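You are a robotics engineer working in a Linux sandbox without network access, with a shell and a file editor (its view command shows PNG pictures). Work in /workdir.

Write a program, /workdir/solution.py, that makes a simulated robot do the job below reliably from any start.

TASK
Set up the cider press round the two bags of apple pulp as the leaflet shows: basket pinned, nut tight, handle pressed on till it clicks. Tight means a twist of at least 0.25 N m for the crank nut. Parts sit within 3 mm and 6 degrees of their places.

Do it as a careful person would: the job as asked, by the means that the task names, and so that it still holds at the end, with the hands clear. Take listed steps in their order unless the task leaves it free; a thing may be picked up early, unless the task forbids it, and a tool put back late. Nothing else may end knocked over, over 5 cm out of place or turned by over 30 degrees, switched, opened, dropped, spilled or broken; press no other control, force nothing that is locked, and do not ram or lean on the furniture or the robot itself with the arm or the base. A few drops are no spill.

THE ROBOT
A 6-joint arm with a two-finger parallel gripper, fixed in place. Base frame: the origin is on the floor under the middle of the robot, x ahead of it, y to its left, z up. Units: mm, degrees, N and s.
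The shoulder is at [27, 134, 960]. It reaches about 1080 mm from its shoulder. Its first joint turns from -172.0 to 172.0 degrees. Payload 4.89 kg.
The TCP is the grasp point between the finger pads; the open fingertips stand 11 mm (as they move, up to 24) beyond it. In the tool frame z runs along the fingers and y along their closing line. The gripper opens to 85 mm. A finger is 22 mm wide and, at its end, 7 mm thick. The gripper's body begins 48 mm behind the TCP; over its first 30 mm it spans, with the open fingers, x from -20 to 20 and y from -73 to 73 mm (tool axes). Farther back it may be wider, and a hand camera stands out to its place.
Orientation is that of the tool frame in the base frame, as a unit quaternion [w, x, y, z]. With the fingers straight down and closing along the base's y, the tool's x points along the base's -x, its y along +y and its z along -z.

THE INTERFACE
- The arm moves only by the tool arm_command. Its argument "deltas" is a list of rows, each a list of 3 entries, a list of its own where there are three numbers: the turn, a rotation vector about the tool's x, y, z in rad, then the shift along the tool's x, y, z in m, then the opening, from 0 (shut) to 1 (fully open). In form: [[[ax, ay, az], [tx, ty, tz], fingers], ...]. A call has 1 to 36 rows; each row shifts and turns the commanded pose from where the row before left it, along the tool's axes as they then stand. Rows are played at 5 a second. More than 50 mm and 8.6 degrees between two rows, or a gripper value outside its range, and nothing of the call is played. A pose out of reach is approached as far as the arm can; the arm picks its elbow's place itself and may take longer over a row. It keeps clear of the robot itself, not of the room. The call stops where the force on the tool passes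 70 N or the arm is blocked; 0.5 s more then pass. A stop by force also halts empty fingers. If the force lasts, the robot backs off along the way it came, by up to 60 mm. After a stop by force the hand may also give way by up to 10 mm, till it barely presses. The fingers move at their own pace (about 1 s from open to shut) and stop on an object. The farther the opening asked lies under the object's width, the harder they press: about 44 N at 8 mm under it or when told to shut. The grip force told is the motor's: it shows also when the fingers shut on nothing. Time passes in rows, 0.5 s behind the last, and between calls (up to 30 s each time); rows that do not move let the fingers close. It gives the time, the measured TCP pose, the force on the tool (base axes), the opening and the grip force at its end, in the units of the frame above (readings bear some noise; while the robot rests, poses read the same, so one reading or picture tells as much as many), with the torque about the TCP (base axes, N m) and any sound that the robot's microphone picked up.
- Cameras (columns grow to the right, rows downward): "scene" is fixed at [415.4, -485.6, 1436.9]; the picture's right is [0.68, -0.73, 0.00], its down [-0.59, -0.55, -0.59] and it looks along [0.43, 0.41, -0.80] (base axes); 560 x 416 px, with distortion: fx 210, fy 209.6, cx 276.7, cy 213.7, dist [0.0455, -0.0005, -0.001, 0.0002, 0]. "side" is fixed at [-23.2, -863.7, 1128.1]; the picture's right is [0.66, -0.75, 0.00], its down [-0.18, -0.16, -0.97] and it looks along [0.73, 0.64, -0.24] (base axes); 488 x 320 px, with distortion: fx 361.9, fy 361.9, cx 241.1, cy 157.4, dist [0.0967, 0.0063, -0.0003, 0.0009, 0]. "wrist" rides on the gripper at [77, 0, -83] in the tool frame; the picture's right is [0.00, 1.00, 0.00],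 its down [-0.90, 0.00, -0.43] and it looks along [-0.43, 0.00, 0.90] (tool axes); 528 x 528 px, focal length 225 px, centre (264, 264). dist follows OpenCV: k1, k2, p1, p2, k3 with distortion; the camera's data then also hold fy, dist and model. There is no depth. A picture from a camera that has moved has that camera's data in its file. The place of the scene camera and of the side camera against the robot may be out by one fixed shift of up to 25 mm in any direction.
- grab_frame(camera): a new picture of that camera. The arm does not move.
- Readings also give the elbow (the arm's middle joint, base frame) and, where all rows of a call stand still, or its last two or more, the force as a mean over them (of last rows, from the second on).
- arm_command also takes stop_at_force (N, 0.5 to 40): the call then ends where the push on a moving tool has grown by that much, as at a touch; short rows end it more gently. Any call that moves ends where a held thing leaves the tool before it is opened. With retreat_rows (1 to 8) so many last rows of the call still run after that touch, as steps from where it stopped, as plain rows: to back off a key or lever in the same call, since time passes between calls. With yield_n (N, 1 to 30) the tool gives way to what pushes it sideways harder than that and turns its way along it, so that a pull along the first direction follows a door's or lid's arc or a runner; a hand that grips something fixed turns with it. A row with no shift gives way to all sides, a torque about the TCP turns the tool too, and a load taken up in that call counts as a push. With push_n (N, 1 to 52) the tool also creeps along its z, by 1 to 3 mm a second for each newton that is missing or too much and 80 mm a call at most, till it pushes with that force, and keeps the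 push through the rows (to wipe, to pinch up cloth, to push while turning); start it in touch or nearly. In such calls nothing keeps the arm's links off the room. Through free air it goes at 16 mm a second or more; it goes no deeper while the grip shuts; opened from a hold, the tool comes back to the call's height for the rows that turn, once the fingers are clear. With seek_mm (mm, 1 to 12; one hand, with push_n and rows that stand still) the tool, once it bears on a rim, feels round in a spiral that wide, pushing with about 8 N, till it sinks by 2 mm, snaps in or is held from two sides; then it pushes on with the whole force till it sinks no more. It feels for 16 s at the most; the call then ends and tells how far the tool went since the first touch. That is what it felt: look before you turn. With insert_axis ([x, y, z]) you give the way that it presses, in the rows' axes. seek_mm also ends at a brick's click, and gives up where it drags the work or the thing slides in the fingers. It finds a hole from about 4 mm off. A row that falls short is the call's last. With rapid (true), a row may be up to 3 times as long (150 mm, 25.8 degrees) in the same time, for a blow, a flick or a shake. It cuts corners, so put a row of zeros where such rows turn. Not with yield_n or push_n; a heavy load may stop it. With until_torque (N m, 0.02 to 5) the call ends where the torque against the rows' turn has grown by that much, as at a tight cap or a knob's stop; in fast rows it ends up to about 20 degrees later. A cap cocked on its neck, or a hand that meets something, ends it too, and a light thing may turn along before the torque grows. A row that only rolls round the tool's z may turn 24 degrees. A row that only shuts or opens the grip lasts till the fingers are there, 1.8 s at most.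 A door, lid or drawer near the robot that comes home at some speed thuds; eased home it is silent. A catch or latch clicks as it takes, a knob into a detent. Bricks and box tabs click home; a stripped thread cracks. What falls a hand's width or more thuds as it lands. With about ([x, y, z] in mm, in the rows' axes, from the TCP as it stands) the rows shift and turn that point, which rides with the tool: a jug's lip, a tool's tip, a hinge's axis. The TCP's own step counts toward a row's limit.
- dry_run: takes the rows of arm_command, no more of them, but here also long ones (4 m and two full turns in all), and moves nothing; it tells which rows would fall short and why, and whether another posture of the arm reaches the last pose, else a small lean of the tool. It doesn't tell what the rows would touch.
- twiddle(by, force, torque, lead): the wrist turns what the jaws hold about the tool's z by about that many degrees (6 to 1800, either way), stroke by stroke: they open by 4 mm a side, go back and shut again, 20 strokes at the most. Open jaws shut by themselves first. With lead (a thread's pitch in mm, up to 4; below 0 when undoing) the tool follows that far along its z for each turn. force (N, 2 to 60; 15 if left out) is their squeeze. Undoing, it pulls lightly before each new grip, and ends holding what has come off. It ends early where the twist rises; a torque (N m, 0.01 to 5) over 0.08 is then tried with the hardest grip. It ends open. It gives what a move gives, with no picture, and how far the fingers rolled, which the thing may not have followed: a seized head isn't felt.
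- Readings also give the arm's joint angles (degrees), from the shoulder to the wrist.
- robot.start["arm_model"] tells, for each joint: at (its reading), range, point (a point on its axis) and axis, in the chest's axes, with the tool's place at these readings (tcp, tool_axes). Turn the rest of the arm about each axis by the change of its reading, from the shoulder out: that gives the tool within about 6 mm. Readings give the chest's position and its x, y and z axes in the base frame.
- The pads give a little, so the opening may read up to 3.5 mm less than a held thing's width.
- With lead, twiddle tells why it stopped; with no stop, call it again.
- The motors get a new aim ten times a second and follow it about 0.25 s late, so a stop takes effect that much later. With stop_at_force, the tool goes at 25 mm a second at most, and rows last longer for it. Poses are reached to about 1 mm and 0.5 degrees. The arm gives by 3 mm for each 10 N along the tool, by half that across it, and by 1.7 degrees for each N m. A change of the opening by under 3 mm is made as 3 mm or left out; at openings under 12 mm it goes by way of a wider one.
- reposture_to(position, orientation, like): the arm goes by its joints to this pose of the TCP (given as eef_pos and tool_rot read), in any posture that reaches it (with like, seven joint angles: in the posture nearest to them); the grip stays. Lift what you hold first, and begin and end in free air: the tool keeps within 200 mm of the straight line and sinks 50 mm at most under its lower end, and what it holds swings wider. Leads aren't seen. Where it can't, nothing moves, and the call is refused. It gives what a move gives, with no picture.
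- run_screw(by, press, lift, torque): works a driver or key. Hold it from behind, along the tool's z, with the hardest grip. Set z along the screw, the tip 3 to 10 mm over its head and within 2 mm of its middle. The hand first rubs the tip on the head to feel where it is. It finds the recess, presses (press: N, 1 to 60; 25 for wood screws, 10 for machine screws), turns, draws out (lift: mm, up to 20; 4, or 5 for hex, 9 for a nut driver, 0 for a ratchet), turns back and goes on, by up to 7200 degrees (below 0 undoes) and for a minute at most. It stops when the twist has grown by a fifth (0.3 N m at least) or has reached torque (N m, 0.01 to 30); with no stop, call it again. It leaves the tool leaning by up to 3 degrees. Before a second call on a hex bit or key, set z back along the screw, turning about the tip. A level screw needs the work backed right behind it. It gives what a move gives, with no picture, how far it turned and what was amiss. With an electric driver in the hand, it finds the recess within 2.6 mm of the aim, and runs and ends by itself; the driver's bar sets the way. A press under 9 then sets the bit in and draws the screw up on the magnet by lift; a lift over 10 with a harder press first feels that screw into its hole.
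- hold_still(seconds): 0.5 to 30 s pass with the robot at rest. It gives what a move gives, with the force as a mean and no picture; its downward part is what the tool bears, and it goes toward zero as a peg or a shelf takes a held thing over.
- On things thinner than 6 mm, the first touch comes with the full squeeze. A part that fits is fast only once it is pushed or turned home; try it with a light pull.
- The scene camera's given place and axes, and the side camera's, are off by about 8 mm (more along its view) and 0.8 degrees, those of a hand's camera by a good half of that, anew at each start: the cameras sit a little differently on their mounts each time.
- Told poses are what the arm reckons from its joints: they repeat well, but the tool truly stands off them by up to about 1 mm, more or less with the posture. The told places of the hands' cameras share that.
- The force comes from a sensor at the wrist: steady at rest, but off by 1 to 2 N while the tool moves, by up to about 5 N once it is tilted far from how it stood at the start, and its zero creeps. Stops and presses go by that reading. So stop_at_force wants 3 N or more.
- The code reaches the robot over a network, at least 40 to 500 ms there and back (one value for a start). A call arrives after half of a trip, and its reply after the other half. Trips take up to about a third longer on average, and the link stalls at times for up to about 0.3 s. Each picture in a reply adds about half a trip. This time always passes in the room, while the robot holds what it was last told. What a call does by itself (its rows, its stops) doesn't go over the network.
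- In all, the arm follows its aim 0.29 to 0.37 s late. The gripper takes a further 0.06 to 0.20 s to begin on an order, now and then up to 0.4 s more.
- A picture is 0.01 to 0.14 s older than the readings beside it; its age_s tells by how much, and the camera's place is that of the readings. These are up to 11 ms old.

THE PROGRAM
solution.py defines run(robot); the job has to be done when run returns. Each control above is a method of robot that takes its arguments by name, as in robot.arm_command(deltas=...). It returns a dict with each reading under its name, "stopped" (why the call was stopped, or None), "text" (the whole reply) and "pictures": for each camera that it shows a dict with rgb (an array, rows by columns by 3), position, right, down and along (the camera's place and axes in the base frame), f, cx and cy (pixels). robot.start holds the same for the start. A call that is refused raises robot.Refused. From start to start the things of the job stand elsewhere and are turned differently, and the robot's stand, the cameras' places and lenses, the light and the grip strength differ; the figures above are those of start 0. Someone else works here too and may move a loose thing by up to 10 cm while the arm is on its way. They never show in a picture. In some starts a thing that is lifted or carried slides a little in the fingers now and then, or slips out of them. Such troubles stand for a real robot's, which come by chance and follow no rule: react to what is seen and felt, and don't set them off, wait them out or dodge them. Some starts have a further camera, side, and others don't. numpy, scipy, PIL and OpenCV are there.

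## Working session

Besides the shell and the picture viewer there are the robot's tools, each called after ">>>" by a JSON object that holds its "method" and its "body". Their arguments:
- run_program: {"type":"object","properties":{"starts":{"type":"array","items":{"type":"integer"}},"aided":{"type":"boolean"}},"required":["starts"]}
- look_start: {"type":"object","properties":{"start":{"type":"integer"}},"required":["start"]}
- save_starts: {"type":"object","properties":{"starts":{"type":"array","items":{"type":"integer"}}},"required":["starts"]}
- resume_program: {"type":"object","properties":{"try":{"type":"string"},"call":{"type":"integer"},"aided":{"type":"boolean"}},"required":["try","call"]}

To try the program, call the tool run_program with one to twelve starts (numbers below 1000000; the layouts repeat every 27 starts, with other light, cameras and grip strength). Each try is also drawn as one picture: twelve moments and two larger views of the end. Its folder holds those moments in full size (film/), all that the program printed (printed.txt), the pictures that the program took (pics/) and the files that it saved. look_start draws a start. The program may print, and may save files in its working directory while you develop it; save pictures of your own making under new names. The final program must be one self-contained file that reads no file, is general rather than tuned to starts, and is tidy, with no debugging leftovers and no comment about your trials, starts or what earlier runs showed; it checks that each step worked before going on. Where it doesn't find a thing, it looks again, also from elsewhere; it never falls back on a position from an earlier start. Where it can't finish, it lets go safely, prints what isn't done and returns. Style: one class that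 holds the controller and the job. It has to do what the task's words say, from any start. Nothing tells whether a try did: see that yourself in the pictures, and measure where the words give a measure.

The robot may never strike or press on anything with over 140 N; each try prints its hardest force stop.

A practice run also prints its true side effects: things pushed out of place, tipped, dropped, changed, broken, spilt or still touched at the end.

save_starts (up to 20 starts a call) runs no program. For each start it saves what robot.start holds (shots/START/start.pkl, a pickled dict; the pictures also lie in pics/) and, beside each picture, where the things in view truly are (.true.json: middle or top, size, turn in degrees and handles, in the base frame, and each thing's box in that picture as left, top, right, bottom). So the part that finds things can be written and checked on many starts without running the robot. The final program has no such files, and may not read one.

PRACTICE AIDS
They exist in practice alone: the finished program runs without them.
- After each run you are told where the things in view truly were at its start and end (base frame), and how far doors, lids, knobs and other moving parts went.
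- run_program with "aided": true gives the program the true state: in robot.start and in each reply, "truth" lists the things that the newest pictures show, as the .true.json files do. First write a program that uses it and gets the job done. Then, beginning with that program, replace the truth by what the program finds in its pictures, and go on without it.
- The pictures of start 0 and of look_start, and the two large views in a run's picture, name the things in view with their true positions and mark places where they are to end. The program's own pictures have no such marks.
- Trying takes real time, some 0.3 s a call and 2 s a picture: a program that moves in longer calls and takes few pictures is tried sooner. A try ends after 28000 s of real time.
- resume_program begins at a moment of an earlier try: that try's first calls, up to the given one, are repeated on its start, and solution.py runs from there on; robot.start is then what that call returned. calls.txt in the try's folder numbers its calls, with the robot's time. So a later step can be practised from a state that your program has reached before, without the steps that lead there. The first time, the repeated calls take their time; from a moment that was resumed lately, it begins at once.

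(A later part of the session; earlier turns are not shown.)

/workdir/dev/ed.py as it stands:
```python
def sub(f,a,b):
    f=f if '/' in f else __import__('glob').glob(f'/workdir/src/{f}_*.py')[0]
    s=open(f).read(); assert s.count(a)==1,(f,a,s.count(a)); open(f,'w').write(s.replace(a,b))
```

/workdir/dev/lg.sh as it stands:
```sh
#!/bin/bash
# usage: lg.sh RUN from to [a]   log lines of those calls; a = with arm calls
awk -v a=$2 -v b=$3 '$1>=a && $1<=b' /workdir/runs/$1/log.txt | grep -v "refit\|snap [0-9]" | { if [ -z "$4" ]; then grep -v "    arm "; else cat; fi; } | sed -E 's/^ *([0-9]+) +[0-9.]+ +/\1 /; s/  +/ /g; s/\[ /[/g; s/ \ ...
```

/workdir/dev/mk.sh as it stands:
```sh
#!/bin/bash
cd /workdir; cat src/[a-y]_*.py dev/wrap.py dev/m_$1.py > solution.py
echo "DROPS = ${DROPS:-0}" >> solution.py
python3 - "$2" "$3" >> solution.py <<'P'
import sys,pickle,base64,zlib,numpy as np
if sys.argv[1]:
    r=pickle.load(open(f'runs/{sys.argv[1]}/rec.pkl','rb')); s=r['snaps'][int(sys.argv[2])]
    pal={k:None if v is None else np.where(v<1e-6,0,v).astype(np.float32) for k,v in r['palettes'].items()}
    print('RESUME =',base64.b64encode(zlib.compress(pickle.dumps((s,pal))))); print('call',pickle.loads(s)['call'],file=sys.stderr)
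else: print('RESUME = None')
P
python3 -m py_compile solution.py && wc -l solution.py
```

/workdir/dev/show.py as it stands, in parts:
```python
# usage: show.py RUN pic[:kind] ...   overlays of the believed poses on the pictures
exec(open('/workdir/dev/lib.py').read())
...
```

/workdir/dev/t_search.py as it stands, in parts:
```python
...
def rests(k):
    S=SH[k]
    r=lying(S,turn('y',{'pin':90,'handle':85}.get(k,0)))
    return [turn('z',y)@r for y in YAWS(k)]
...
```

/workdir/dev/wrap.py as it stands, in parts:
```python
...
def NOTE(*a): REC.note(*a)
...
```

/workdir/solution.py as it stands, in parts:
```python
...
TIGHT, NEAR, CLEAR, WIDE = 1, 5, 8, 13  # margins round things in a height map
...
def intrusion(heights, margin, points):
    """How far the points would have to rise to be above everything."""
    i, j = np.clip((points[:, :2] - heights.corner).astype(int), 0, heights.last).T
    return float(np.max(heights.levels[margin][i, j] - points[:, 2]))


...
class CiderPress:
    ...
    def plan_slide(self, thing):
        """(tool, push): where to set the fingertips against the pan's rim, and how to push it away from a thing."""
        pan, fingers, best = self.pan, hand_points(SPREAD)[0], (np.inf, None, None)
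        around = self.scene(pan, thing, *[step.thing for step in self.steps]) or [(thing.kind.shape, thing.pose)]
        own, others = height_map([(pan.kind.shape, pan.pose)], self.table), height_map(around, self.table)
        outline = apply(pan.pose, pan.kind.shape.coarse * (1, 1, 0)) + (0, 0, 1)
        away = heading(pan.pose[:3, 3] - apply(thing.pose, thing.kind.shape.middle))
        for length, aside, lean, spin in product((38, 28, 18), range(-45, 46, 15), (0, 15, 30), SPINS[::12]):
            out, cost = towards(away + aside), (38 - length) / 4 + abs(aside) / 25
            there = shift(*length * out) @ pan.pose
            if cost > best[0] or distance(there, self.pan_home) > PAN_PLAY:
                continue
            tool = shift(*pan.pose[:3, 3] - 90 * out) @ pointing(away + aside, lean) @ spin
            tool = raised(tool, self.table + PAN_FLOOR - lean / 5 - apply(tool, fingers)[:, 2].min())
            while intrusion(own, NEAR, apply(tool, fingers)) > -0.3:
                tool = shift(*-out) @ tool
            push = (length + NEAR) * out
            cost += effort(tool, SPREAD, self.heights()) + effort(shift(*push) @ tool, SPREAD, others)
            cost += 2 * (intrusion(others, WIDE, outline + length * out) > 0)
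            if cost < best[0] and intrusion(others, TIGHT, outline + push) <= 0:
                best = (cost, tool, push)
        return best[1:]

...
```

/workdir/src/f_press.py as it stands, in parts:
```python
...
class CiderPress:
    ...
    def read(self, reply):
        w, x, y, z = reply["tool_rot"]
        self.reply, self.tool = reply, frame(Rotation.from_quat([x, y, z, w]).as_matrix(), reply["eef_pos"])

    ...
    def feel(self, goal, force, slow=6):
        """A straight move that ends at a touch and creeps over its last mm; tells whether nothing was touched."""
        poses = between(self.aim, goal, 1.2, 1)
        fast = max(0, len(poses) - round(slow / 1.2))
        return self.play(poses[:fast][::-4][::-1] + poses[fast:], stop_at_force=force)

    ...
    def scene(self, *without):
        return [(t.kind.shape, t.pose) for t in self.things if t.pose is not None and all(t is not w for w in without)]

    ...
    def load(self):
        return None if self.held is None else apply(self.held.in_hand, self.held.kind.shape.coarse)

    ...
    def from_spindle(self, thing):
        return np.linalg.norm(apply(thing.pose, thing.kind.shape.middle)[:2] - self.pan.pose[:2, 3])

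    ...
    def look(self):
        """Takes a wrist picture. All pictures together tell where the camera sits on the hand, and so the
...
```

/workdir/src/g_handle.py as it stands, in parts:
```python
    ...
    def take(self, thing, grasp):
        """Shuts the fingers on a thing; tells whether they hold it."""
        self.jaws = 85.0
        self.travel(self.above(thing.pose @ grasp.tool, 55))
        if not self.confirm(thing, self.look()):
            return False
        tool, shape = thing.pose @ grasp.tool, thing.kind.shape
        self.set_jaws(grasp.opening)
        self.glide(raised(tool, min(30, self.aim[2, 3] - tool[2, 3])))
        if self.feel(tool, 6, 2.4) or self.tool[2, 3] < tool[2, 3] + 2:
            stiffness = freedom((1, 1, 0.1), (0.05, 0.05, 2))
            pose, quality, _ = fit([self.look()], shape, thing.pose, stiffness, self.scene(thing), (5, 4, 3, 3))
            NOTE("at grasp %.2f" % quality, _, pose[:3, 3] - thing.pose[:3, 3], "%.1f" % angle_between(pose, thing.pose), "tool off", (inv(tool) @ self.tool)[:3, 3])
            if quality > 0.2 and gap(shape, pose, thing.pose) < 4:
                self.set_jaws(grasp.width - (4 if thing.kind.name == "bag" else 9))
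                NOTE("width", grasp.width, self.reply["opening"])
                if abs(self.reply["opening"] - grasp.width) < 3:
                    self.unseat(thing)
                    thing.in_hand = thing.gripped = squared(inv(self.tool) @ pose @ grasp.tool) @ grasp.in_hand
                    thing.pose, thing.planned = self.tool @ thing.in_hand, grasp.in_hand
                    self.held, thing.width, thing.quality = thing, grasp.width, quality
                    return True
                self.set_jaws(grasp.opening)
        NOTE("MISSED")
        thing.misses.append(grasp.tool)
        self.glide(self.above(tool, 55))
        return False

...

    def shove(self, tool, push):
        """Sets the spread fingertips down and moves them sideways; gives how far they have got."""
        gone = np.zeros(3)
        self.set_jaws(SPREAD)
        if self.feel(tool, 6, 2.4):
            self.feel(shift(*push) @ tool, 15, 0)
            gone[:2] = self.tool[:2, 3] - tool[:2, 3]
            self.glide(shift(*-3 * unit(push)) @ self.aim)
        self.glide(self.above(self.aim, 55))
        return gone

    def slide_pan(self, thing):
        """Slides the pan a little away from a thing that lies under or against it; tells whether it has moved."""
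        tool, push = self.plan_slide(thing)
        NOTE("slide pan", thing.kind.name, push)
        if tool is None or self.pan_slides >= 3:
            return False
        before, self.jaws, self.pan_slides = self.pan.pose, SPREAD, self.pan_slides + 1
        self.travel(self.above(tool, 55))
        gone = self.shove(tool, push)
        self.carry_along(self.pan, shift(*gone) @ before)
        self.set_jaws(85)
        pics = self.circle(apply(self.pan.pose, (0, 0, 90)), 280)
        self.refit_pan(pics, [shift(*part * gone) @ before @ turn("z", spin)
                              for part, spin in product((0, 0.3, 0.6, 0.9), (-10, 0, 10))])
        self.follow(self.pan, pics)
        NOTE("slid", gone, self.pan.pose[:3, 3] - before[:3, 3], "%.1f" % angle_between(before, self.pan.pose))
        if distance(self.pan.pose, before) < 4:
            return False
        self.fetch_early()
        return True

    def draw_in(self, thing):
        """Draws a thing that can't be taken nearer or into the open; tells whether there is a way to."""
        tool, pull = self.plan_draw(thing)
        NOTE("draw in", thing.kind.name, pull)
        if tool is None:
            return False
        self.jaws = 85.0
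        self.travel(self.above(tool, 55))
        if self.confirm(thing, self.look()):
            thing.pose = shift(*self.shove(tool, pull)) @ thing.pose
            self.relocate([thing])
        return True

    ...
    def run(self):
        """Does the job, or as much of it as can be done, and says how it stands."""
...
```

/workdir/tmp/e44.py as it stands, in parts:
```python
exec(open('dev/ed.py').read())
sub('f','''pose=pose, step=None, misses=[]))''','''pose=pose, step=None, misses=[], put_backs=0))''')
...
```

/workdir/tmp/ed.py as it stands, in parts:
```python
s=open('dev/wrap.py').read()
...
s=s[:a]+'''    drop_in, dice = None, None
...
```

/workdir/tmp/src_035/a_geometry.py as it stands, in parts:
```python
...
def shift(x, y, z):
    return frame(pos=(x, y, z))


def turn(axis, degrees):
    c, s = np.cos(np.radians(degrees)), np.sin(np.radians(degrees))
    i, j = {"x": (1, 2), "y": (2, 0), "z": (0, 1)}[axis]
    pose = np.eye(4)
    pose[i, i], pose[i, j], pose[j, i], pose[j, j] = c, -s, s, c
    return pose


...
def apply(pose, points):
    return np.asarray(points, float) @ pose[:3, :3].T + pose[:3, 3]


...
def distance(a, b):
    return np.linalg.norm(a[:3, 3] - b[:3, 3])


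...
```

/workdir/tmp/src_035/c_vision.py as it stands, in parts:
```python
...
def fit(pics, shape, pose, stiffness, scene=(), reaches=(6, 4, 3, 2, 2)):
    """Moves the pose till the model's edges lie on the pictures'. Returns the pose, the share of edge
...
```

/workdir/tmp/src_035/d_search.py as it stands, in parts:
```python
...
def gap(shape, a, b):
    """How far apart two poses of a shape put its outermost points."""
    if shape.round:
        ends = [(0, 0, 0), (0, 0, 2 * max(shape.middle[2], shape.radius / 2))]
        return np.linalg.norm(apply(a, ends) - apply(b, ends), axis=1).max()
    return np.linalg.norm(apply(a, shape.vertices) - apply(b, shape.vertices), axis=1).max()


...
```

```bash
cd /workdir && python3 - <<'P'
import pickle
r=pickle.load(open('runs/041_start178/rec.pkl','rb'))
for k in (37,38,55,73): 
    x=r['log'][k]; print(k,x[2].get('stopped'),x[2].get('heard'))
P
dev/lg.sh 041_start178 88 94 a | cut -c1-130 | head -14
```

```text
37 stopped in row 5: the force on the tool changed by as much as was asked; the commanded pose now lies on the row's line, as far along as the tool got None
38 None None
55 stopped in row 5: the force on the tool changed by as much as was asked; the commanded pose now lies on the row's line, as far along as the tool got None
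73 stopped in row 5: the force on the tool changed by as much as was asked; the commanded pose now lies on the row's line, as far along as the tool got None
88 arm 31 803.1 -25.8 815.8 F -1.1 0.5 0.1 T 0.04 o 85.2 0.1 q7 -54.0 
89 confirm pin 0.41 0.31 52 2.9 #31
89 confirm black half 0.68 0.00 17 2.3
89 confirm handle 0.83 0.63 133 0.9
90 arm 1 803.1 -25.8 816.0 F -1.1 0.4 0.0 T 0.04 o 67.3 0.1 q7 -54.0 
91 arm 3 800.6 -26.5 790.9 F -0.9 0.5 0.1 T 0.04 o 67.3 0.0 q7 -55.5 
92 arm 8 {'stop_at_force': 6} 800.6 -26.4 760.4 F -0.7 -0.5 0.4 T 0.02 o 67.3 0.1 q7 -55.5 
93 at grasp 0.00 0 [0. 0. 0.] 0.0 tool off [-0.2 -0.6 0.6] #32
93 MISSED
94 arm 4 800.2 -26.6 816.3 F -1.0 0.0 -0.4 T 0.01 o 67.3 0.0 q7 -55.5 
94 EARLY pin
94 STUCK pin True 100.9452116233487
94 slide pan pin [-18.2 -14. 0.]
94 draw in pin None
```

```bash
cd /workdir && cat > tmp/e45.py <<'P'
exec(open('dev/ed.py').read())
sub('g','''    def shove(self, tool, push):
        """Sets the spread fingertips down and moves them sideways; gives how far they have got."""''',
'''    def shove(self, tool, push, force):
        """Sets the spread fingertips down and moves them sideways with at most this force; gives how far they got."""''')
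sub('g','''self.feel(shift(*push) @ tool, 15, 0)''','''self.feel(shift(*push) @ tool, force, 0)''')
sub('g','''self.shove(tool, push)''','''self.shove(tool, push, 36)''')
sub('g','''self.shove(tool, pull)''','''self.shove(tool, pull, 15)''')
sub('g','''            pose, quality, _ = fit([self.look()], shape, thing.pose, stiffness, self.scene(thing), (5, 4, 3, 3))
            NOTE("at grasp %.2f" % quality, _,''','''            pose, quality, count = fit([self.look()], shape, thing.pose, stiffness, self.scene(thing), (5, 4, 3, 3))
            NOTE("at grasp %.2f" % quality, count,''')
sub('g','''            if quality > 0.2 and gap(shape, pose, thing.pose) < 4:
''','''            if count < 8:  # hidden from here: the width between the fingers has to tell
                pose, quality = thing.pose, 0.5
            if quality > 0.2 and gap(shape, pose, thing.pose) < 4:
''')
P
python3 tmp/e45.py && python3 dev/final.py && dev/mk.sh job
```

```text
unused globals set()
longest lines [120, 120, 120, 120, 120, 120, 119, 119, 119, 119, 119, 119] lines 2095 over120 0
2218 solution.py
```

>>> {"method": "resume_program", "body": {"try": "039_start178", "call": 60}}

```text
start 178: the program ran to its end; ended at 662 s after 241 calls; force stops 0; side effects: none; picture: runs/042_start178/film.png
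truly, at the start (base frame, mm): press pan middle [737.0, -100.0, 820.0], turned -90.0 degrees; drain grid middle [872.0, -326.0, 746.0], turned 114.0 degrees; apple pulp bag middle [614.0, 117.0, 761.0], turned -85.0 degrees; apple pulp bag middle [603.0, -498.0, 761.0], turned -156.0 degrees; black basket half middle [896.0, 109.0, 770.0], turned -89.0 degrees; red basket half middle [758.0, 330.0, 770.0], turned -61.0 degrees; basket pin middle [761.0, 18.0, 743.0], turned -86.0 degrees; basket pin middle [555.0, 15.0, 743.0], turned -22.0 degrees; pressing board middle [574.0, -344.0, 750.0], turned -3.0 degrees; pressing board middle [733.0, -280.0, 750.0], turned 85.0 degrees; press block middle [718.0, -415.0, 747.0], turned -100.0 degrees; press block middle [703.0, -524.0, 747.0], turned 9.0 degrees; thrust plate middle [561.0, 332.0, 745.0], turned -95.0 degrees; crank nut middle [869.0, -492.0, 750.0], turned 155.0 degrees; crank handle middle [701.0, 114.0, 746.0], turned -80.0 degrees
truly, at the end (base frame, mm): press pan middle [737.0, -100.0, 820.0], turned -90.0 degrees; drain grid middle [750.0, -100.0, 782.0], turned -163.0 degrees; apple pulp bag middle [778.0, -101.0, 805.0], turned -90.0 degrees; apple pulp bag middle [720.0, -100.0, 805.0], turned 90.0 degrees; black basket half middle [781.0, -100.0, 806.0], turned -89.0 degrees; red basket half middle [718.0, -101.0, 806.0], turned 90.0 degrees; basket pin middle [799.0, -23.0, 743.0], turned -100.0 degrees; basket pin middle [749.0, -19.0, 823.0], turned -8.0 degrees; pressing board middle [574.0, -344.0, 750.0], turned -3.0 degrees; pressing board middle [733.0, -280.0, 750.0], turned 85.0 degrees; press block middle [718.0, -415.0, 747.0], turned -100.0 degrees; press block middle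 [703.0, -524.0, 747.0], turned 9.0 degrees; thrust plate middle [561.0, 332.0, 745.0], turned -95.0 degrees; crank nut middle [869.0, -492.0, 750.0], turned 155.0 degrees; crank handle middle [701.0, 114.0, 746.0], turned -80.0 degrees
table 734.8 []
The grid has slipped out of the fingers.
Looking again for: grid.
The black half has slipped out of the fingers.
Looking again for: black half.
Looking again for: pin.
Stopped: the pin can't be taken where it lies.
Not in place: right pin, back board, front board, left block, right block, thrust plate, crank nut, crank handle.
real 535 cpu 68 calls 242 pics 80
```

```bash
cd /workdir; grep -E "STUCK|slid|draw|=====|EARLY|found|relocate|cand|confirm pin|MISSED" runs/042_start178/log.txt | sed -E 's/^ *([0-9]+) +[0-9.]+ +/\1 /; s/  +/ /g; s/\[ /[/g; s/ \]/]/g' | cut -c1-140 | (head -5; echo ...; tail -12); cat > tmp/t11.py <<'P'
exec(open('/workdir/dev/lib.py').read())
r=pickle.load(open('runs/042_start178/rec.pkl','rb'))
for n in (0,-1):
    for x in pickle.loads(r['snaps'][n])['things']:
        if x['kind']=='pin': print(n,x['pose'] is not None and apply(x['pose'],SH['pin'].middle),x['step'],x.get('merit'))
print([apply(p,SH['pin'].middle) for k,p in r['things'] if k=='pin' and p is not None])
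P
python3 tmp/t11.py
```

```text
33 ===== drain grid cost 2.5 lean 30 w 26 [-3.2 -5.5 36.] False
43 relocate ['grid']
47 found [(0, array([226. , 121.2, 11.]), array([0., -0., 1.]))]
47 ===== drain grid cost 2.6 lean 30 w 26 [-3.2 -5.5 36.] False
65 ===== back bag cost 0.6 lean 10 w 54.8 [24.7 30.2 49.9] False
...
0 [556.27  13.52 742.19] None 1.2257037615243198
0 [900.64 606.03 742.16] None 0.8994492758028166
-1 [749.33 -19.49 821.76] 5 1.2257037615243198
-1 [1165.86  279.62  791.18] None 0.707013649853634
[array([749.33, -19.49, 821.76]), array([1165.86,  279.62,  791.18])]
```

```bash
cd /workdir && cat > dev/m_under.py <<'P'
def main(c):
    survey = c.survey
    def patched():
        survey()
        pin = max([t for t in c.things if t.kind.name == 'pin'], key=lambda t: 1e9 if t.pose is None else distance(t.pose, shift(555, 15, 743)))
        P = shift(0, 0, c.table) @ turn('z', -100) @ pin.kind.rests[0]
        print('believed', None if pin.pose is None else apply(pin.pose, pin.kind.shape.middle).round())
        if pin.pose is None or c.from_spindle(pin) > 120:
            pin.pose = shift(*((799, -23, 0) - apply(P, pin.kind.shape.middle))[:2], 0) @ P
            c.area = cv2.convexHull(np.vstack([apply(p, s.vertices)[:, :2] for s, p in c.scene()]).astype(np.float32))
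    c.survey = patched
    c.run()
P
dev/mk.sh under
```

```text
2228 solution.py
```

>>> {"method": "resume_program", "body": {"try": "039_start178", "call": 60}}

```text
start 178: the program ran to its end; ended at 1179 s after 487 calls; force stops 0; side effects: none; picture: runs/043_start178/film.png
truly, at the start (base frame, mm): press pan middle [737.0, -100.0, 820.0], turned -90.0 degrees; drain grid middle [872.0, -326.0, 746.0], turned 114.0 degrees; apple pulp bag middle [614.0, 117.0, 761.0], turned -85.0 degrees; apple pulp bag middle [603.0, -498.0, 761.0], turned -156.0 degrees; black basket half middle [896.0, 109.0, 770.0], turned -89.0 degrees; red basket half middle [758.0, 330.0, 770.0], turned -61.0 degrees; basket pin middle [761.0, 18.0, 743.0], turned -86.0 degrees; basket pin middle [555.0, 15.0, 743.0], turned -22.0 degrees; pressing board middle [574.0, -344.0, 750.0], turned -3.0 degrees; pressing board middle [733.0, -280.0, 750.0], turned 85.0 degrees; press block middle [718.0, -415.0, 747.0], turned -100.0 degrees; press block middle [703.0, -524.0, 747.0], turned 9.0 degrees; thrust plate middle [561.0, 332.0, 745.0], turned -95.0 degrees; crank nut middle [869.0, -492.0, 750.0], turned 155.0 degrees; crank handle middle [701.0, 114.0, 746.0], turned -80.0 degrees
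truly, at the end (base frame, mm): press pan middle [710.0, -113.0, 820.0], turned -90.0 degrees; drain grid middle [723.0, -114.0, 782.0], turned -143.0 degrees; apple pulp bag middle [752.0, -114.0, 805.0], turned -90.0 degrees; apple pulp bag middle [694.0, -113.0, 805.0], turned 91.0 degrees; black basket half middle [753.0, -113.0, 806.0], turned -89.0 degrees; red basket half middle [692.0, -114.0, 806.0], turned 90.0 degrees; basket pin middle [723.0, -196.0, 823.0], turned 83.0 degrees; basket pin middle [722.0, -32.0, 823.0], turned 15.0 degrees; pressing board middle [752.0, -113.0, 846.0], turned -90.0 degrees; pressing board middle [692.0, -113.0, 846.0], turned 90.0 degrees; press block middle [722.0, -86.0, 857.0], turned -90.0 degrees; press block middle [722.0, -142.0, 857.0], turned 90.0 degrees; thrust plate middle [722.0, -113.0, 879.0], turned -122.0 degrees; crank nut middle [717.0, -116.0, 904.0], turned -150.0 degrees; crank handle middle [682.0, -137.0, 927.0], turned 154.0 degrees
table 734.6 []
believed [800. -28. 742.]
The crank nut is tightened to 0.45 N m.
The press is set up: basket pinned, nut tight, handle clicked on.
real 1490 cpu 96 calls 488 pics 123
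```

```bash
cd /workdir; n=$(grep -m1 "STUCK" runs/043_start178/log.txt | awk '{print $1}'); dev/lg.sh 043_start178 $n $((n+42)) a | grep -E "STUCK|slid|stop_at_force': 36|draw|=====|EARLY|at grasp|under the|MISSED|in hand" | cut -c1-150 | head -16; echo "178|710 -113 820 -90|723 -114 782 -143|752 -114 805 -90|694 -113 805 91|753 -113 806 -89|692 -114 806 90|723 -196 823 83|722 -32 823 15|752 -113 846 -90|692 -113 846 90|722 -86 857 -90|722 -142 857 90|722 -113 879 -122|717 -116 904 -150|682 -137 927 154" | python3 dev/judge.py
```

```text
33 EARLY pin #15
33 STUCK pin True 89.05349958095336
33 slide pan pin [-38.6 -18.9 0.]
37 arm 9 {'stop_at_force': 36} 818.9 -66.9 793.8 F 11.2 5.6 -4.5 T 0.05 o 30.7 1.0 q7 -37.8 
50 slid [-35.6 -16.2 0.] [-27.2 -13.2 0.] 0.1
50 EARLY pin
50 ===== None cost 5.1 lean 10 w 39 [-18.5 -3.3 19.5] (None, array([606.7, -253.5, 742.]))
56 at grasp 0.25 110 [-0.4 0.3 0.] 0.3 tool off [-0.2 0.4 -0.7] #22
59 in hand 0.27 (0.25; 0) 96 [0.1 -0.2 0.1] [0. 0. -0.] #23
61 in hand 0.52 (0.25; 0) 97 [-1.5 -0.3 -1.] [-0. 0. 0.] #24
67 ===== drain grid cost 2.5 lean 30 w 26 [-3.2 -5.5 36.] False
74 at grasp 0.83 210 [0.2 0.3 -0.] 0.0 tool off [-0.2 0.4 0.1] #26
178 worst pin 1.4, block 1.3, block 1.3 | angle 1 OK
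```

```bash
cd /workdir && cat > tmp/e46.py <<'P'
exec(open('dev/ed.py').read())
sub('f','''            push = (length + NEAR) * out
''','''            push = (length + 2 * NEAR) * out
''')
sub('f','''intrusion(others, TIGHT, outline + push) <= 0:''','''intrusion(others, NEAR, outline + length * out) <= 0:''')
P
python3 tmp/e46.py && python3 dev/final.py && cp solution.py tmp/final_044.py && rm -rf tmp/src_044 && cp -r src tmp/src_044 && grep -c NOTE solution.py; timeout 300 python3 dev/t_under.py 3 16 1 9 20 | cut -c1-190
```

```text
unused globals set()
longest lines [120, 120, 120, 120, 120, 120, 119, 119, 119, 119, 119, 119] lines 2095 over120 0
0
16  initial under: [] | b0 pin r91 u1 push48 l-15 u0 ok | b0 pin r83 u1 push48 l0 u0 ok | b5 pin r84 u1 push48 l-15 u0 ok | b9 handle r91 u1 push48 l-15 u0 ok 0.2s
1  initial under: [] | b0 block r96 u1 push48 l0 u0 ok | b0 block r88 u1 push48 l0 u0 ok | b5 block r88 u1 push48 l0 u1 ok | b9 block r88 u1 push48 l0 u0 ok 0.2s
9  initial under: [] | b0 pin r96 u1 push38 l-15 u0 ok | b0 pin r81 u1 push38 l-15 u1 ok | b5 pin r83 u1 push48 l-15 u0 ok | b9 block r86 u1 push48 l0 u0 ok 0.2s
20  initial under: [] | b0 pin r101 u1 push48 l0 u0 ok | b0 pin r103 u1 push48 l15 u0 ok | b5 pin r103 u1 push48 l0 u0 ok | b9 handle r105 u1 push48 l-15 u0 ok 0.2s
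```

>>> {"method": "run_program", "body": {"starts": [181,182,183,184,185,186,187,205]}}

```text
start 181: the program ran to its end; ended at 1064 s after 574 calls; force stops 0; side effects: none; picture: runs/044_start181/film.png
truly, at the start (base frame, mm): press pan middle [907.0, -206.0, 820.0], turned -94.0 degrees; drain grid middle [1007.0, -408.0, 746.0], turned -93.0 degrees; apple pulp bag middle [958.0, 218.0, 761.0], turned 94.0 degrees; apple pulp bag middle [701.0, -607.0, 761.0], turned -72.0 degrees; black basket half middle [901.0, 35.0, 770.0], turned -68.0 degrees; red basket half middle [751.0, 5.0, 770.0], turned -97.0 degrees; basket pin middle [750.0, -171.0, 743.0], turned 104.0 degrees; basket pin middle [642.0, 1.0, 743.0], turned 23.0 degrees; pressing board middle [723.0, -283.0, 750.0], turned -61.0 degrees; pressing board middle [884.0, -394.0, 750.0], turned 95.0 degrees; press block middle [903.0, -655.0, 747.0], turned 86.0 degrees; press block middle [814.0, -511.0, 747.0], turned 75.0 degrees; thrust plate middle [737.0, 285.0, 745.0], turned -65.0 degrees; crank nut middle [896.0, -542.0, 750.0], turned -89.0 degrees; crank handle middle [739.0, -433.0, 746.0], turned -138.0 degrees
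truly, at the end (base frame, mm): press pan middle [907.0, -205.0, 820.0], turned -94.0 degrees; drain grid middle [920.0, -206.0, 782.0], turned -78.0 degrees; apple pulp bag middle [891.0, -204.0, 805.0], turned 86.0 degrees; apple pulp bag middle [948.0, -209.0, 805.0], turned -92.0 degrees; black basket half middle [950.0, -208.0, 806.0], turned -93.0 degrees; red basket half middle [888.0, -204.0, 806.0], turned 86.0 degrees; basket pin middle [914.0, -288.0, 823.0], turned 147.0 degrees; basket pin middle [924.0, -124.0, 823.0], turned 6.0 degrees; pressing board middle [949.0, -208.0, 846.0], turned -94.0 degrees; pressing board middle [889.0, -205.0, 846.0], turned 86.0 degrees; press block middle [916.0, -234.0, 857.0], turned 86.0 degrees; press block middle [921.0, -178.0, 857.0], turned 87.0 degrees; thrust plate middle [920.0, -207.0, 879.0], turned -97.0 degrees; crank nut middle [921.0, -200.0, 904.0], turned 84.0 degrees; crank handle middle [925.0, -160.0, 927.0], turned 159.0 degrees
The black half has slid in the fingers and is put back.
The crank nut is tightened to 0.46 N m.
The press is set up: basket pinned, nut tight, handle clicked on.

start 182: the program ran to its end; ended at 773 s after 433 calls; force stops 0; side effects: none; picture: runs/044_start182/film.png
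truly, at the start (base frame, mm): press pan middle [675.0, -54.0, 820.0], turned -87.0 degrees; drain grid middle [760.0, -232.0, 746.0], turned -90.0 degrees; apple pulp bag middle [675.0, 170.0, 761.0], turned 89.0 degrees; apple pulp bag middle [526.0, -393.0, 761.0], turned -61.0 degrees; black basket half middle [782.0, 178.0, 770.0], turned -82.0 degrees; red basket half middle [514.0, 177.0, 770.0], turned 3.0 degrees; basket pin middle [494.0, -36.0, 743.0], turned -52.0 degrees; basket pin middle [536.0, 38.0, 743.0], turned -168.0 degrees; pressing board middle [528.0, -236.0, 750.0], turned -177.0 degrees; pressing board middle [635.0, -245.0, 750.0], turned 92.0 degrees; press block middle [801.0, -409.0, 747.0], turned 76.0 degrees; press block middle [682.0, -465.0, 747.0], turned 167.0 degrees; thrust plate middle [793.0, 375.0, 745.0], turned -78.0 degrees; crank nut middle [798.0, -485.0, 750.0], turned -160.0 degrees; crank handle middle [779.0, -334.0, 746.0], turned 22.0 degrees
truly, at the end (base frame, mm): press pan middle [675.0, -54.0, 820.0], turned -87.0 degrees; drain grid middle [689.0, -54.0, 782.0], turned -72.0 degrees; apple pulp bag middle [658.0, -55.0, 805.0], turned 94.0 degrees; apple pulp bag middle [718.0, -53.0, 805.0], turned -87.0 degrees; black basket half middle [718.0, -51.0, 806.0], turned -87.0 degrees; red basket half middle [657.0, -55.0, 806.0], turned 93.0 degrees; basket pin middle [692.0, -135.0, 823.0], turned -143.0 degrees; basket pin middle [683.0, 29.0, 823.0], turned 12.0 degrees; pressing board middle [718.0, -52.0, 846.0], turned -87.0 degrees; pressing board middle [658.0, -55.0, 846.0], turned 92.0 degrees; press block middle [686.0, -25.0, 857.0], turned 93.0 degrees; press block middle [689.0, -81.0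, 857.0], turned -87.0 degrees; thrust plate middle [688.0, -53.0, 879.0], turned -103.0 degrees; crank nut middle [685.0, -59.0, 904.0], turned -117.0 degrees; crank handle middle [667.0, -95.0, 927.0], turned -45.0 degrees
The crank nut is tightened to 0.45 N m.
The press is set up: basket pinned, nut tight, handle clicked on.

start 183: the program ran to its end; ended at 832 s after 457 calls; force stops 0; side effects: none; picture: runs/044_start183/film.png
truly, at the start (base frame, mm): press pan middle [583.0, 521.0, 820.0], turned -44.0 degrees; drain grid middle [791.0, 461.0, 746.0], turned -44.0 degrees; apple pulp bag middle [555.0, 742.0, 761.0], turned -50.0 degrees; apple pulp bag middle [780.0, 143.0, 761.0], turned -49.0 degrees; black basket half middle [391.0, 870.0, 770.0], turned 170.0 degrees; red basket half middle [423.0, 639.0, 770.0], turned 48.0 degrees; basket pin middle [307.0, 536.0, 743.0], turned -167.0 degrees; basket pin middle [176.0, 710.0, 743.0], turned -23.0 degrees; pressing board middle [643.0, 286.0, 750.0], turned 128.0 degrees; pressing board middle [733.0, 370.0, 750.0], turned 137.0 degrees; press block middle [868.0, 193.0, 747.0], turned -13.0 degrees; press block middle [803.0, 259.0, 747.0], turned -178.0 degrees; thrust plate middle [216.0, 785.0, 745.0], turned 132.0 degrees; crank nut middle [904.0, 397.0, 750.0], turned 25.0 degrees; crank handle middle [467.0, 375.0, 746.0], turned -26.0 degrees
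truly, at the end (base frame, mm): press pan middle [583.0, 521.0, 820.0], turned -44.0 degrees; drain grid middle [592.0, 529.0, 782.0], turned 2.0 degrees; apple pulp bag middle [572.0, 508.0, 805.0], turned 134.0 degrees; apple pulp bag middle [612.0, 550.0, 805.0], turned -44.0 degrees; black basket half middle [614.0, 552.0, 806.0], turned -44.0 degrees; red basket half middle [571.0, 507.0, 806.0], turned 136.0 degrees; basket pin middle [652.0, 473.0, 823.0], turned -164.0 degrees; basket pin middle [533.0, 586.0, 823.0], turned 40.0 degrees; pressing board middle [571.0, 508.0, 846.0], turned 137.0 degrees; pressing board middle [613.0, 551.0, 846.0], turned -44.0 degrees; press block middle [572.0, 549.0, 857.0], turned -43.0 degrees; press block middle [613.0, 511.0, 857.0], turned 137.0 degrees; thrust plate middle [592.0, 530.0, 879.0], turned 88.0 degrees; crank nut middle [591.0, 537.0, 904.0], turned 102.0 degrees; crank handle middle [582.0, 576.0, 927.0], turned -32.0 degrees
The crank nut is tightened to 0.48 N m.
The press is set up: basket pinned, nut tight, handle clicked on.

start 184: the program ran to its end; ended at 990 s after 498 calls; force stops 0; side effects: none; picture: runs/044_start184/film.png
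truly, at the start (base frame, mm): press pan middle [687.0, -200.0, 820.0], turned -90.0 degrees; drain grid middle [798.0, -406.0, 746.0], turned -95.0 degrees; apple pulp bag middle [685.0, -19.0, 761.0], turned -90.0 degrees; apple pulp bag middle [534.0, -582.0, 761.0], turned 68.0 degrees; black basket half middle [811.0, 44.0, 770.0], turned -100.0 degrees; red basket half middle [556.0, 16.0, 770.0], turned 89.0 degrees; basket pin middle [751.0, 182.0, 743.0], turned -154.0 degrees; basket pin middle [508.0, 248.0, 743.0], turned -119.0 degrees; pressing board middle [527.0, -381.0, 750.0], turned -48.0 degrees; pressing board middle [651.0, -372.0, 750.0], turned 104.0 degrees; press block middle [697.0, -599.0, 747.0], turned -75.0 degrees; press block middle [634.0, -496.0, 747.0], turned 27.0 degrees; thrust plate middle [615.0, 223.0, 745.0], turned -94.0 degrees; crank nut middle [800.0, -592.0, 750.0], turned 100.0 degrees; crank handle middle [855.0, -140.0, 746.0], turned -45.0 degrees
truly, at the end (base frame, mm): press pan middle [687.0, -200.0, 820.0], turned -90.0 degrees; drain grid middle [700.0, -199.0, 782.0], turned -19.0 degrees; apple pulp bag middle [670.0, -200.0, 805.0], turned 90.0 degrees; apple pulp bag middle [729.0, -199.0, 805.0], turned -90.0 degrees; black basket half middle [730.0, -201.0, 806.0], turned -90.0 degrees; red basket half middle [669.0, -201.0, 806.0], turned 90.0 degrees; basket pin middle [700.0, -283.0, 823.0], turned 179.0 degrees; basket pin middle [699.0, -118.0, 823.0], turned 1.0 degrees; pressing board middle [730.0, -200.0, 846.0], turned -90.0 degrees; pressing board middle [670.0, -200.0, 846.0], turned 90.0 degrees; press block middle [700.0, -228.0, 857.0], turned -90.0 degrees; press block middle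 [700.0, -172.0, 857.0], turned 91.0 degrees; thrust plate middle [700.0, -200.0, 879.0], turned -125.0 degrees; crank nut middle [697.0, -206.0, 904.0], turned -114.0 degrees; crank handle middle [681.0, -243.0, 927.0], turned -80.0 degrees
The bag has slid in the fingers and is put back.
The nut has slipped out of the fingers.
Looking again for: nut.
The crank nut is tightened to 0.45 N m.
The press is set up: basket pinned, nut tight, handle clicked on.

start 185: the program ran to its end; ended at 1013 s after 605 calls; force stops 0; side effects: none; picture: runs/044_start185/film.png
truly, at the start (base frame, mm): press pan middle [663.0, -97.0, 820.0], turned -135.0 degrees; drain grid middle [596.0, -315.0, 746.0], turned -145.0 degrees; apple pulp bag middle [561.0, 56.0, 761.0], turned -44.0 degrees; apple pulp bag middle [259.0, -356.0, 761.0], turned 24.0 degrees; black basket half middle [1029.0, 104.0, 770.0], turned -27.0 degrees; red basket half middle [728.0, 163.0, 770.0], turned -53.0 degrees; basket pin middle [875.0, 66.0, 743.0], turned 138.0 degrees; basket pin middle [692.0, 74.0, 743.0], turned 33.0 degrees; pressing board middle [399.0, -134.0, 750.0], turned -164.0 degrees; pressing board middle [497.0, -210.0, 750.0], turned 71.0 degrees; press block middle [780.0, -214.0, 747.0], turned -179.0 degrees; press block middle [365.0, -296.0, 747.0], turned -170.0 degrees; thrust plate middle [892.0, 288.0, 745.0], turned 120.0 degrees; crank nut middle [454.0, -414.0, 750.0], turned 107.0 degrees; crank handle middle [622.0, 105.0, 746.0], turned -100.0 degrees
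truly, at the end (base frame, mm): press pan middle [663.0, -97.0, 820.0], turned -135.0 degrees; drain grid middle [673.0, -106.0, 782.0], turned -116.0 degrees; apple pulp bag middle [651.0, -85.0, 805.0], turned 45.0 degrees; apple pulp bag middle [691.0, -126.0, 805.0], turned -136.0 degrees; black basket half middle [693.0, -127.0, 806.0], turned -135.0 degrees; red basket half middle [649.0, -84.0, 806.0], turned 45.0 degrees; basket pin middle [613.0, -163.0, 823.0], turned 151.0 degrees; basket pin middle [729.0, -47.0, 823.0], turned -29.0 degrees; pressing board middle [692.0, -127.0, 846.0], turned -135.0 degrees; pressing board middle [650.0, -84.0, 846.0], turned 45.0 degrees; press block middle [652.0, -126.0, 857.0], turned -135.0 degrees; press block middle [691.0, -87.0, 857.0], turned -135.0 degrees; thrust plate middle [671.0, -106.0, 879.0], turned 88.0 degrees; crank nut middle [666.0, -110.0, 904.0], turned -144.0 degrees; crank handle middle [634.0, -133.0, 927.0], turned 168.0 degrees
The crank nut is tightened to 0.47 N m.
The press is set up: basket pinned, nut tight, handle clicked on.

start 186: the program ran to its end; ended at 371 s after 221 calls; force stops 0; side effects: none; picture: runs/044_start186/film.png
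truly, at the start (base frame, mm): press pan middle [434.0, -576.0, 820.0], turned -128.0 degrees; drain grid middle [338.0, -737.0, 746.0], turned -135.0 degrees; apple pulp bag middle [517.0, -412.0, 761.0], turned 123.0 degrees; apple pulp bag middle [17.0, -729.0, 761.0], turned 141.0 degrees; black basket half middle [696.0, -468.0, 770.0], turned -131.0 degrees; red basket half middle [378.0, -310.0, 770.0], turned 77.0 degrees; basket pin middle [590.0, -323.0, 743.0], turned 157.0 degrees; basket pin middle [587.0, -106.0, 743.0], turned 134.0 degrees; pressing board middle [151.0, -601.0, 750.0], turned -128.0 degrees; pressing board middle [200.0, -827.0, 750.0], turned -40.0 degrees; press block middle [79.0, -577.0, 747.0], turned -52.0 degrees; press block middle [43.0, -872.0, 747.0], turned -29.0 degrees; thrust plate middle [694.0, -270.0, 745.0], turned -44.0 degrees; crank nut middle [378.0, -892.0, 750.0], turned -67.0 degrees; crank handle middle [242.0, -472.0, 746.0], turned -136.0 degrees
truly, at the end (base frame, mm): press pan middle [434.0, -576.0, 820.0], turned -128.0 degrees; drain grid middle [338.0, -736.0, 746.0], turned -133.0 degrees; apple pulp bag middle [517.0, -412.0, 761.0], turned 123.0 degrees; apple pulp bag middle [17.0, -729.0, 761.0], turned 141.0 degrees; black basket half middle [696.0, -468.0, 770.0], turned -131.0 degrees; red basket half middle [378.0, -310.0, 770.0], turned 77.0 degrees; basket pin middle [590.0, -323.0, 743.0], turned 157.0 degrees; basket pin middle [587.0, -106.0, 743.0], turned 134.0 degrees; pressing board middle [151.0, -601.0, 750.0], turned -128.0 degrees; pressing board middle [200.0, -827.0, 750.0], turned -40.0 degrees; press block middle [79.0, -577.0, 747.0], turned -52.0 degrees; press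 block middle [43.0, -872.0, 747.0], turned -29.0 degrees; thrust plate middle [694.0, -270.0, 745.0], turned -44.0 degrees; crank nut middle [378.0, -892.0, 750.0], turned -67.0 degrees; crank handle middle [242.0, -472.0, 746.0], turned -136.0 degrees
Looking again for: black half, plate.
The grid has slid in the fingers and is put back.
The grid has slid in the fingers and is put back.
The grid has slid in the fingers and is put back.
Looking again for: grid.
Looking again for: grid.
Looking again for: grid.
Looking again for: grid.
Looking again for: grid.
Looking again for: grid.
Looking again for: grid.
Looking again for: grid.
Looking again for: grid.
Looking again for: grid.
Stopped: the drain grid can't be got into place.
Not in place: drain grid, back bag, front bag, black basket half, red basket half, left pin, right pin, back board, front board, left block, right block, thrust plate, crank nut, crank handle.

start 187: the program ran to its end; ended at 947 s after 452 calls; force stops 0; side effects: none; picture: runs/044_start187/film.png
truly, at the start (base frame, mm): press pan middle [435.0, -523.0, 820.0], turned -134.0 degrees; drain grid middle [362.0, -694.0, 746.0], turned -136.0 degrees; apple pulp bag middle [639.0, -389.0, 761.0], turned -147.0 degrees; apple pulp bag middle [77.0, -747.0, 761.0], turned 109.0 degrees; black basket half middle [700.0, -472.0, 770.0], turned 41.0 degrees; red basket half middle [504.0, -297.0, 770.0], turned 34.0 degrees; basket pin middle [859.0, -367.0, 743.0], turned 64.0 degrees; basket pin middle [691.0, -291.0, 743.0], turned 24.0 degrees; pressing board middle [217.0, -474.0, 750.0], turned 100.0 degrees; pressing board middle [248.0, -602.0, 750.0], turned 47.0 degrees; press block middle [222.0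, -759.0, 747.0], turned -137.0 degrees; press block middle [390.0, -901.0, 747.0], turned 81.0 degrees; thrust plate middle [746.0, -182.0, 745.0], turned -140.0 degrees; crank nut middle [276.0, -925.0, 750.0], turned -85.0 degrees; crank handle middle [346.0, -388.0, 746.0], turned -129.0 degrees
truly, at the end (base frame, mm): press pan middle [435.0, -523.0, 820.0], turned -134.0 degrees; drain grid middle [444.0, -532.0, 782.0], turned -91.0 degrees; apple pulp bag middle [424.0, -510.0, 805.0], turned 46.0 degrees; apple pulp bag middle [465.0, -551.0, 805.0], turned -134.0 degrees; black basket half middle [467.0, -553.0, 806.0], turned -134.0 degrees; red basket half middle [422.0, -510.0, 806.0], turned 46.0 degrees; basket pin middle [388.0, -591.0, 823.0], turned 124.0 degrees; basket pin middle [501.0, -472.0, 823.0], turned -29.0 degrees; pressing board middle [466.0, -552.0, 846.0], turned -134.0 degrees; pressing board middle [423.0, -511.0, 846.0], turned 46.0 degrees; press block middle [463.0, -511.0, 857.0], turned -134.0 degrees; press block middle [424.0, -551.0, 857.0], turned 46.0 degrees; thrust plate middle [445.0, -532.0, 879.0], turned -166.0 degrees; crank nut middle [449.0, -527.0, 904.0], turned 45.0 degrees; crank handle middle [478.0, -499.0, 927.0], turned -106.0 degrees
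The crank nut is tightened to 0.43 N m.
The press is set up: basket pinned, nut tight, handle clicked on.

start 205: the program ran to its end; ended at 963 s after 480 calls; force stops 0; side effects: none; picture: runs/044_start205/film.png
truly, at the start (base frame, mm): press pan middle [737.0, -100.0, 820.0], turned -90.0 degrees; drain grid middle [872.0, -326.0, 746.0], turned 114.0 degrees; apple pulp bag middle [614.0, 117.0, 761.0], turned -85.0 degrees; apple pulp bag middle [603.0, -498.0, 761.0], turned -156.0 degrees; black basket half middle [896.0, 109.0, 770.0], turned -89.0 degrees; red basket half middle [758.0, 330.0, 770.0], turned -61.0 degrees; basket pin middle [761.0, 18.0, 743.0], turned -86.0 degrees; basket pin middle [555.0, 15.0, 743.0], turned -22.0 degrees; pressing board middle [574.0, -344.0, 750.0], turned -3.0 degrees; pressing board middle [733.0, -280.0, 750.0], turned 85.0 degrees; press block middle [718.0, -415.0, 747.0], turned -100.0 degrees; press block middle [703.0, -524.0, 747.0], turned 9.0 degrees; thrust plate middle [561.0, 332.0, 745.0], turned -95.0 degrees; crank nut middle [869.0, -492.0, 750.0], turned 155.0 degrees; crank handle middle [701.0, 114.0, 746.0], turned -80.0 degrees
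truly, at the end (base frame, mm): press pan middle [737.0, -100.0, 820.0], turned -90.0 degrees; drain grid middle [750.0, -99.0, 782.0], turned -142.0 degrees; apple pulp bag middle [778.0, -100.0, 805.0], turned -90.0 degrees; apple pulp bag middle [720.0, -100.0, 805.0], turned 90.0 degrees; black basket half middle [781.0, -99.0, 806.0], turned -90.0 degrees; red basket half middle [719.0, -100.0, 806.0], turned 90.0 degrees; basket pin middle [750.0, -182.0, 823.0], turned 169.0 degrees; basket pin middle [750.0, -17.0, 823.0], turned -5.0 degrees; pressing board middle [779.0, -100.0, 846.0], turned -90.0 degrees; pressing board middle [719.0, -100.0, 846.0], turned 90.0 degrees; press block middle [750.0, -72.0, 857.0], turned -89.0 degrees; press block middle [750.0, -128.0, 857.0], turned 90.0 degrees; thrust plate middle [749.0, -100.0, 879.0], turned -137.0 degrees; crank nut middle [749.0, -107.0, 904.0], turned -99.0 degrees; crank handle middle [742.0, -146.0, 927.0], turned 156.0 degrees
Looking again for: pin.
The crank nut is tightened to 0.57 N m.
The press is set up: basket pinned, nut tight, handle clicked on.
```

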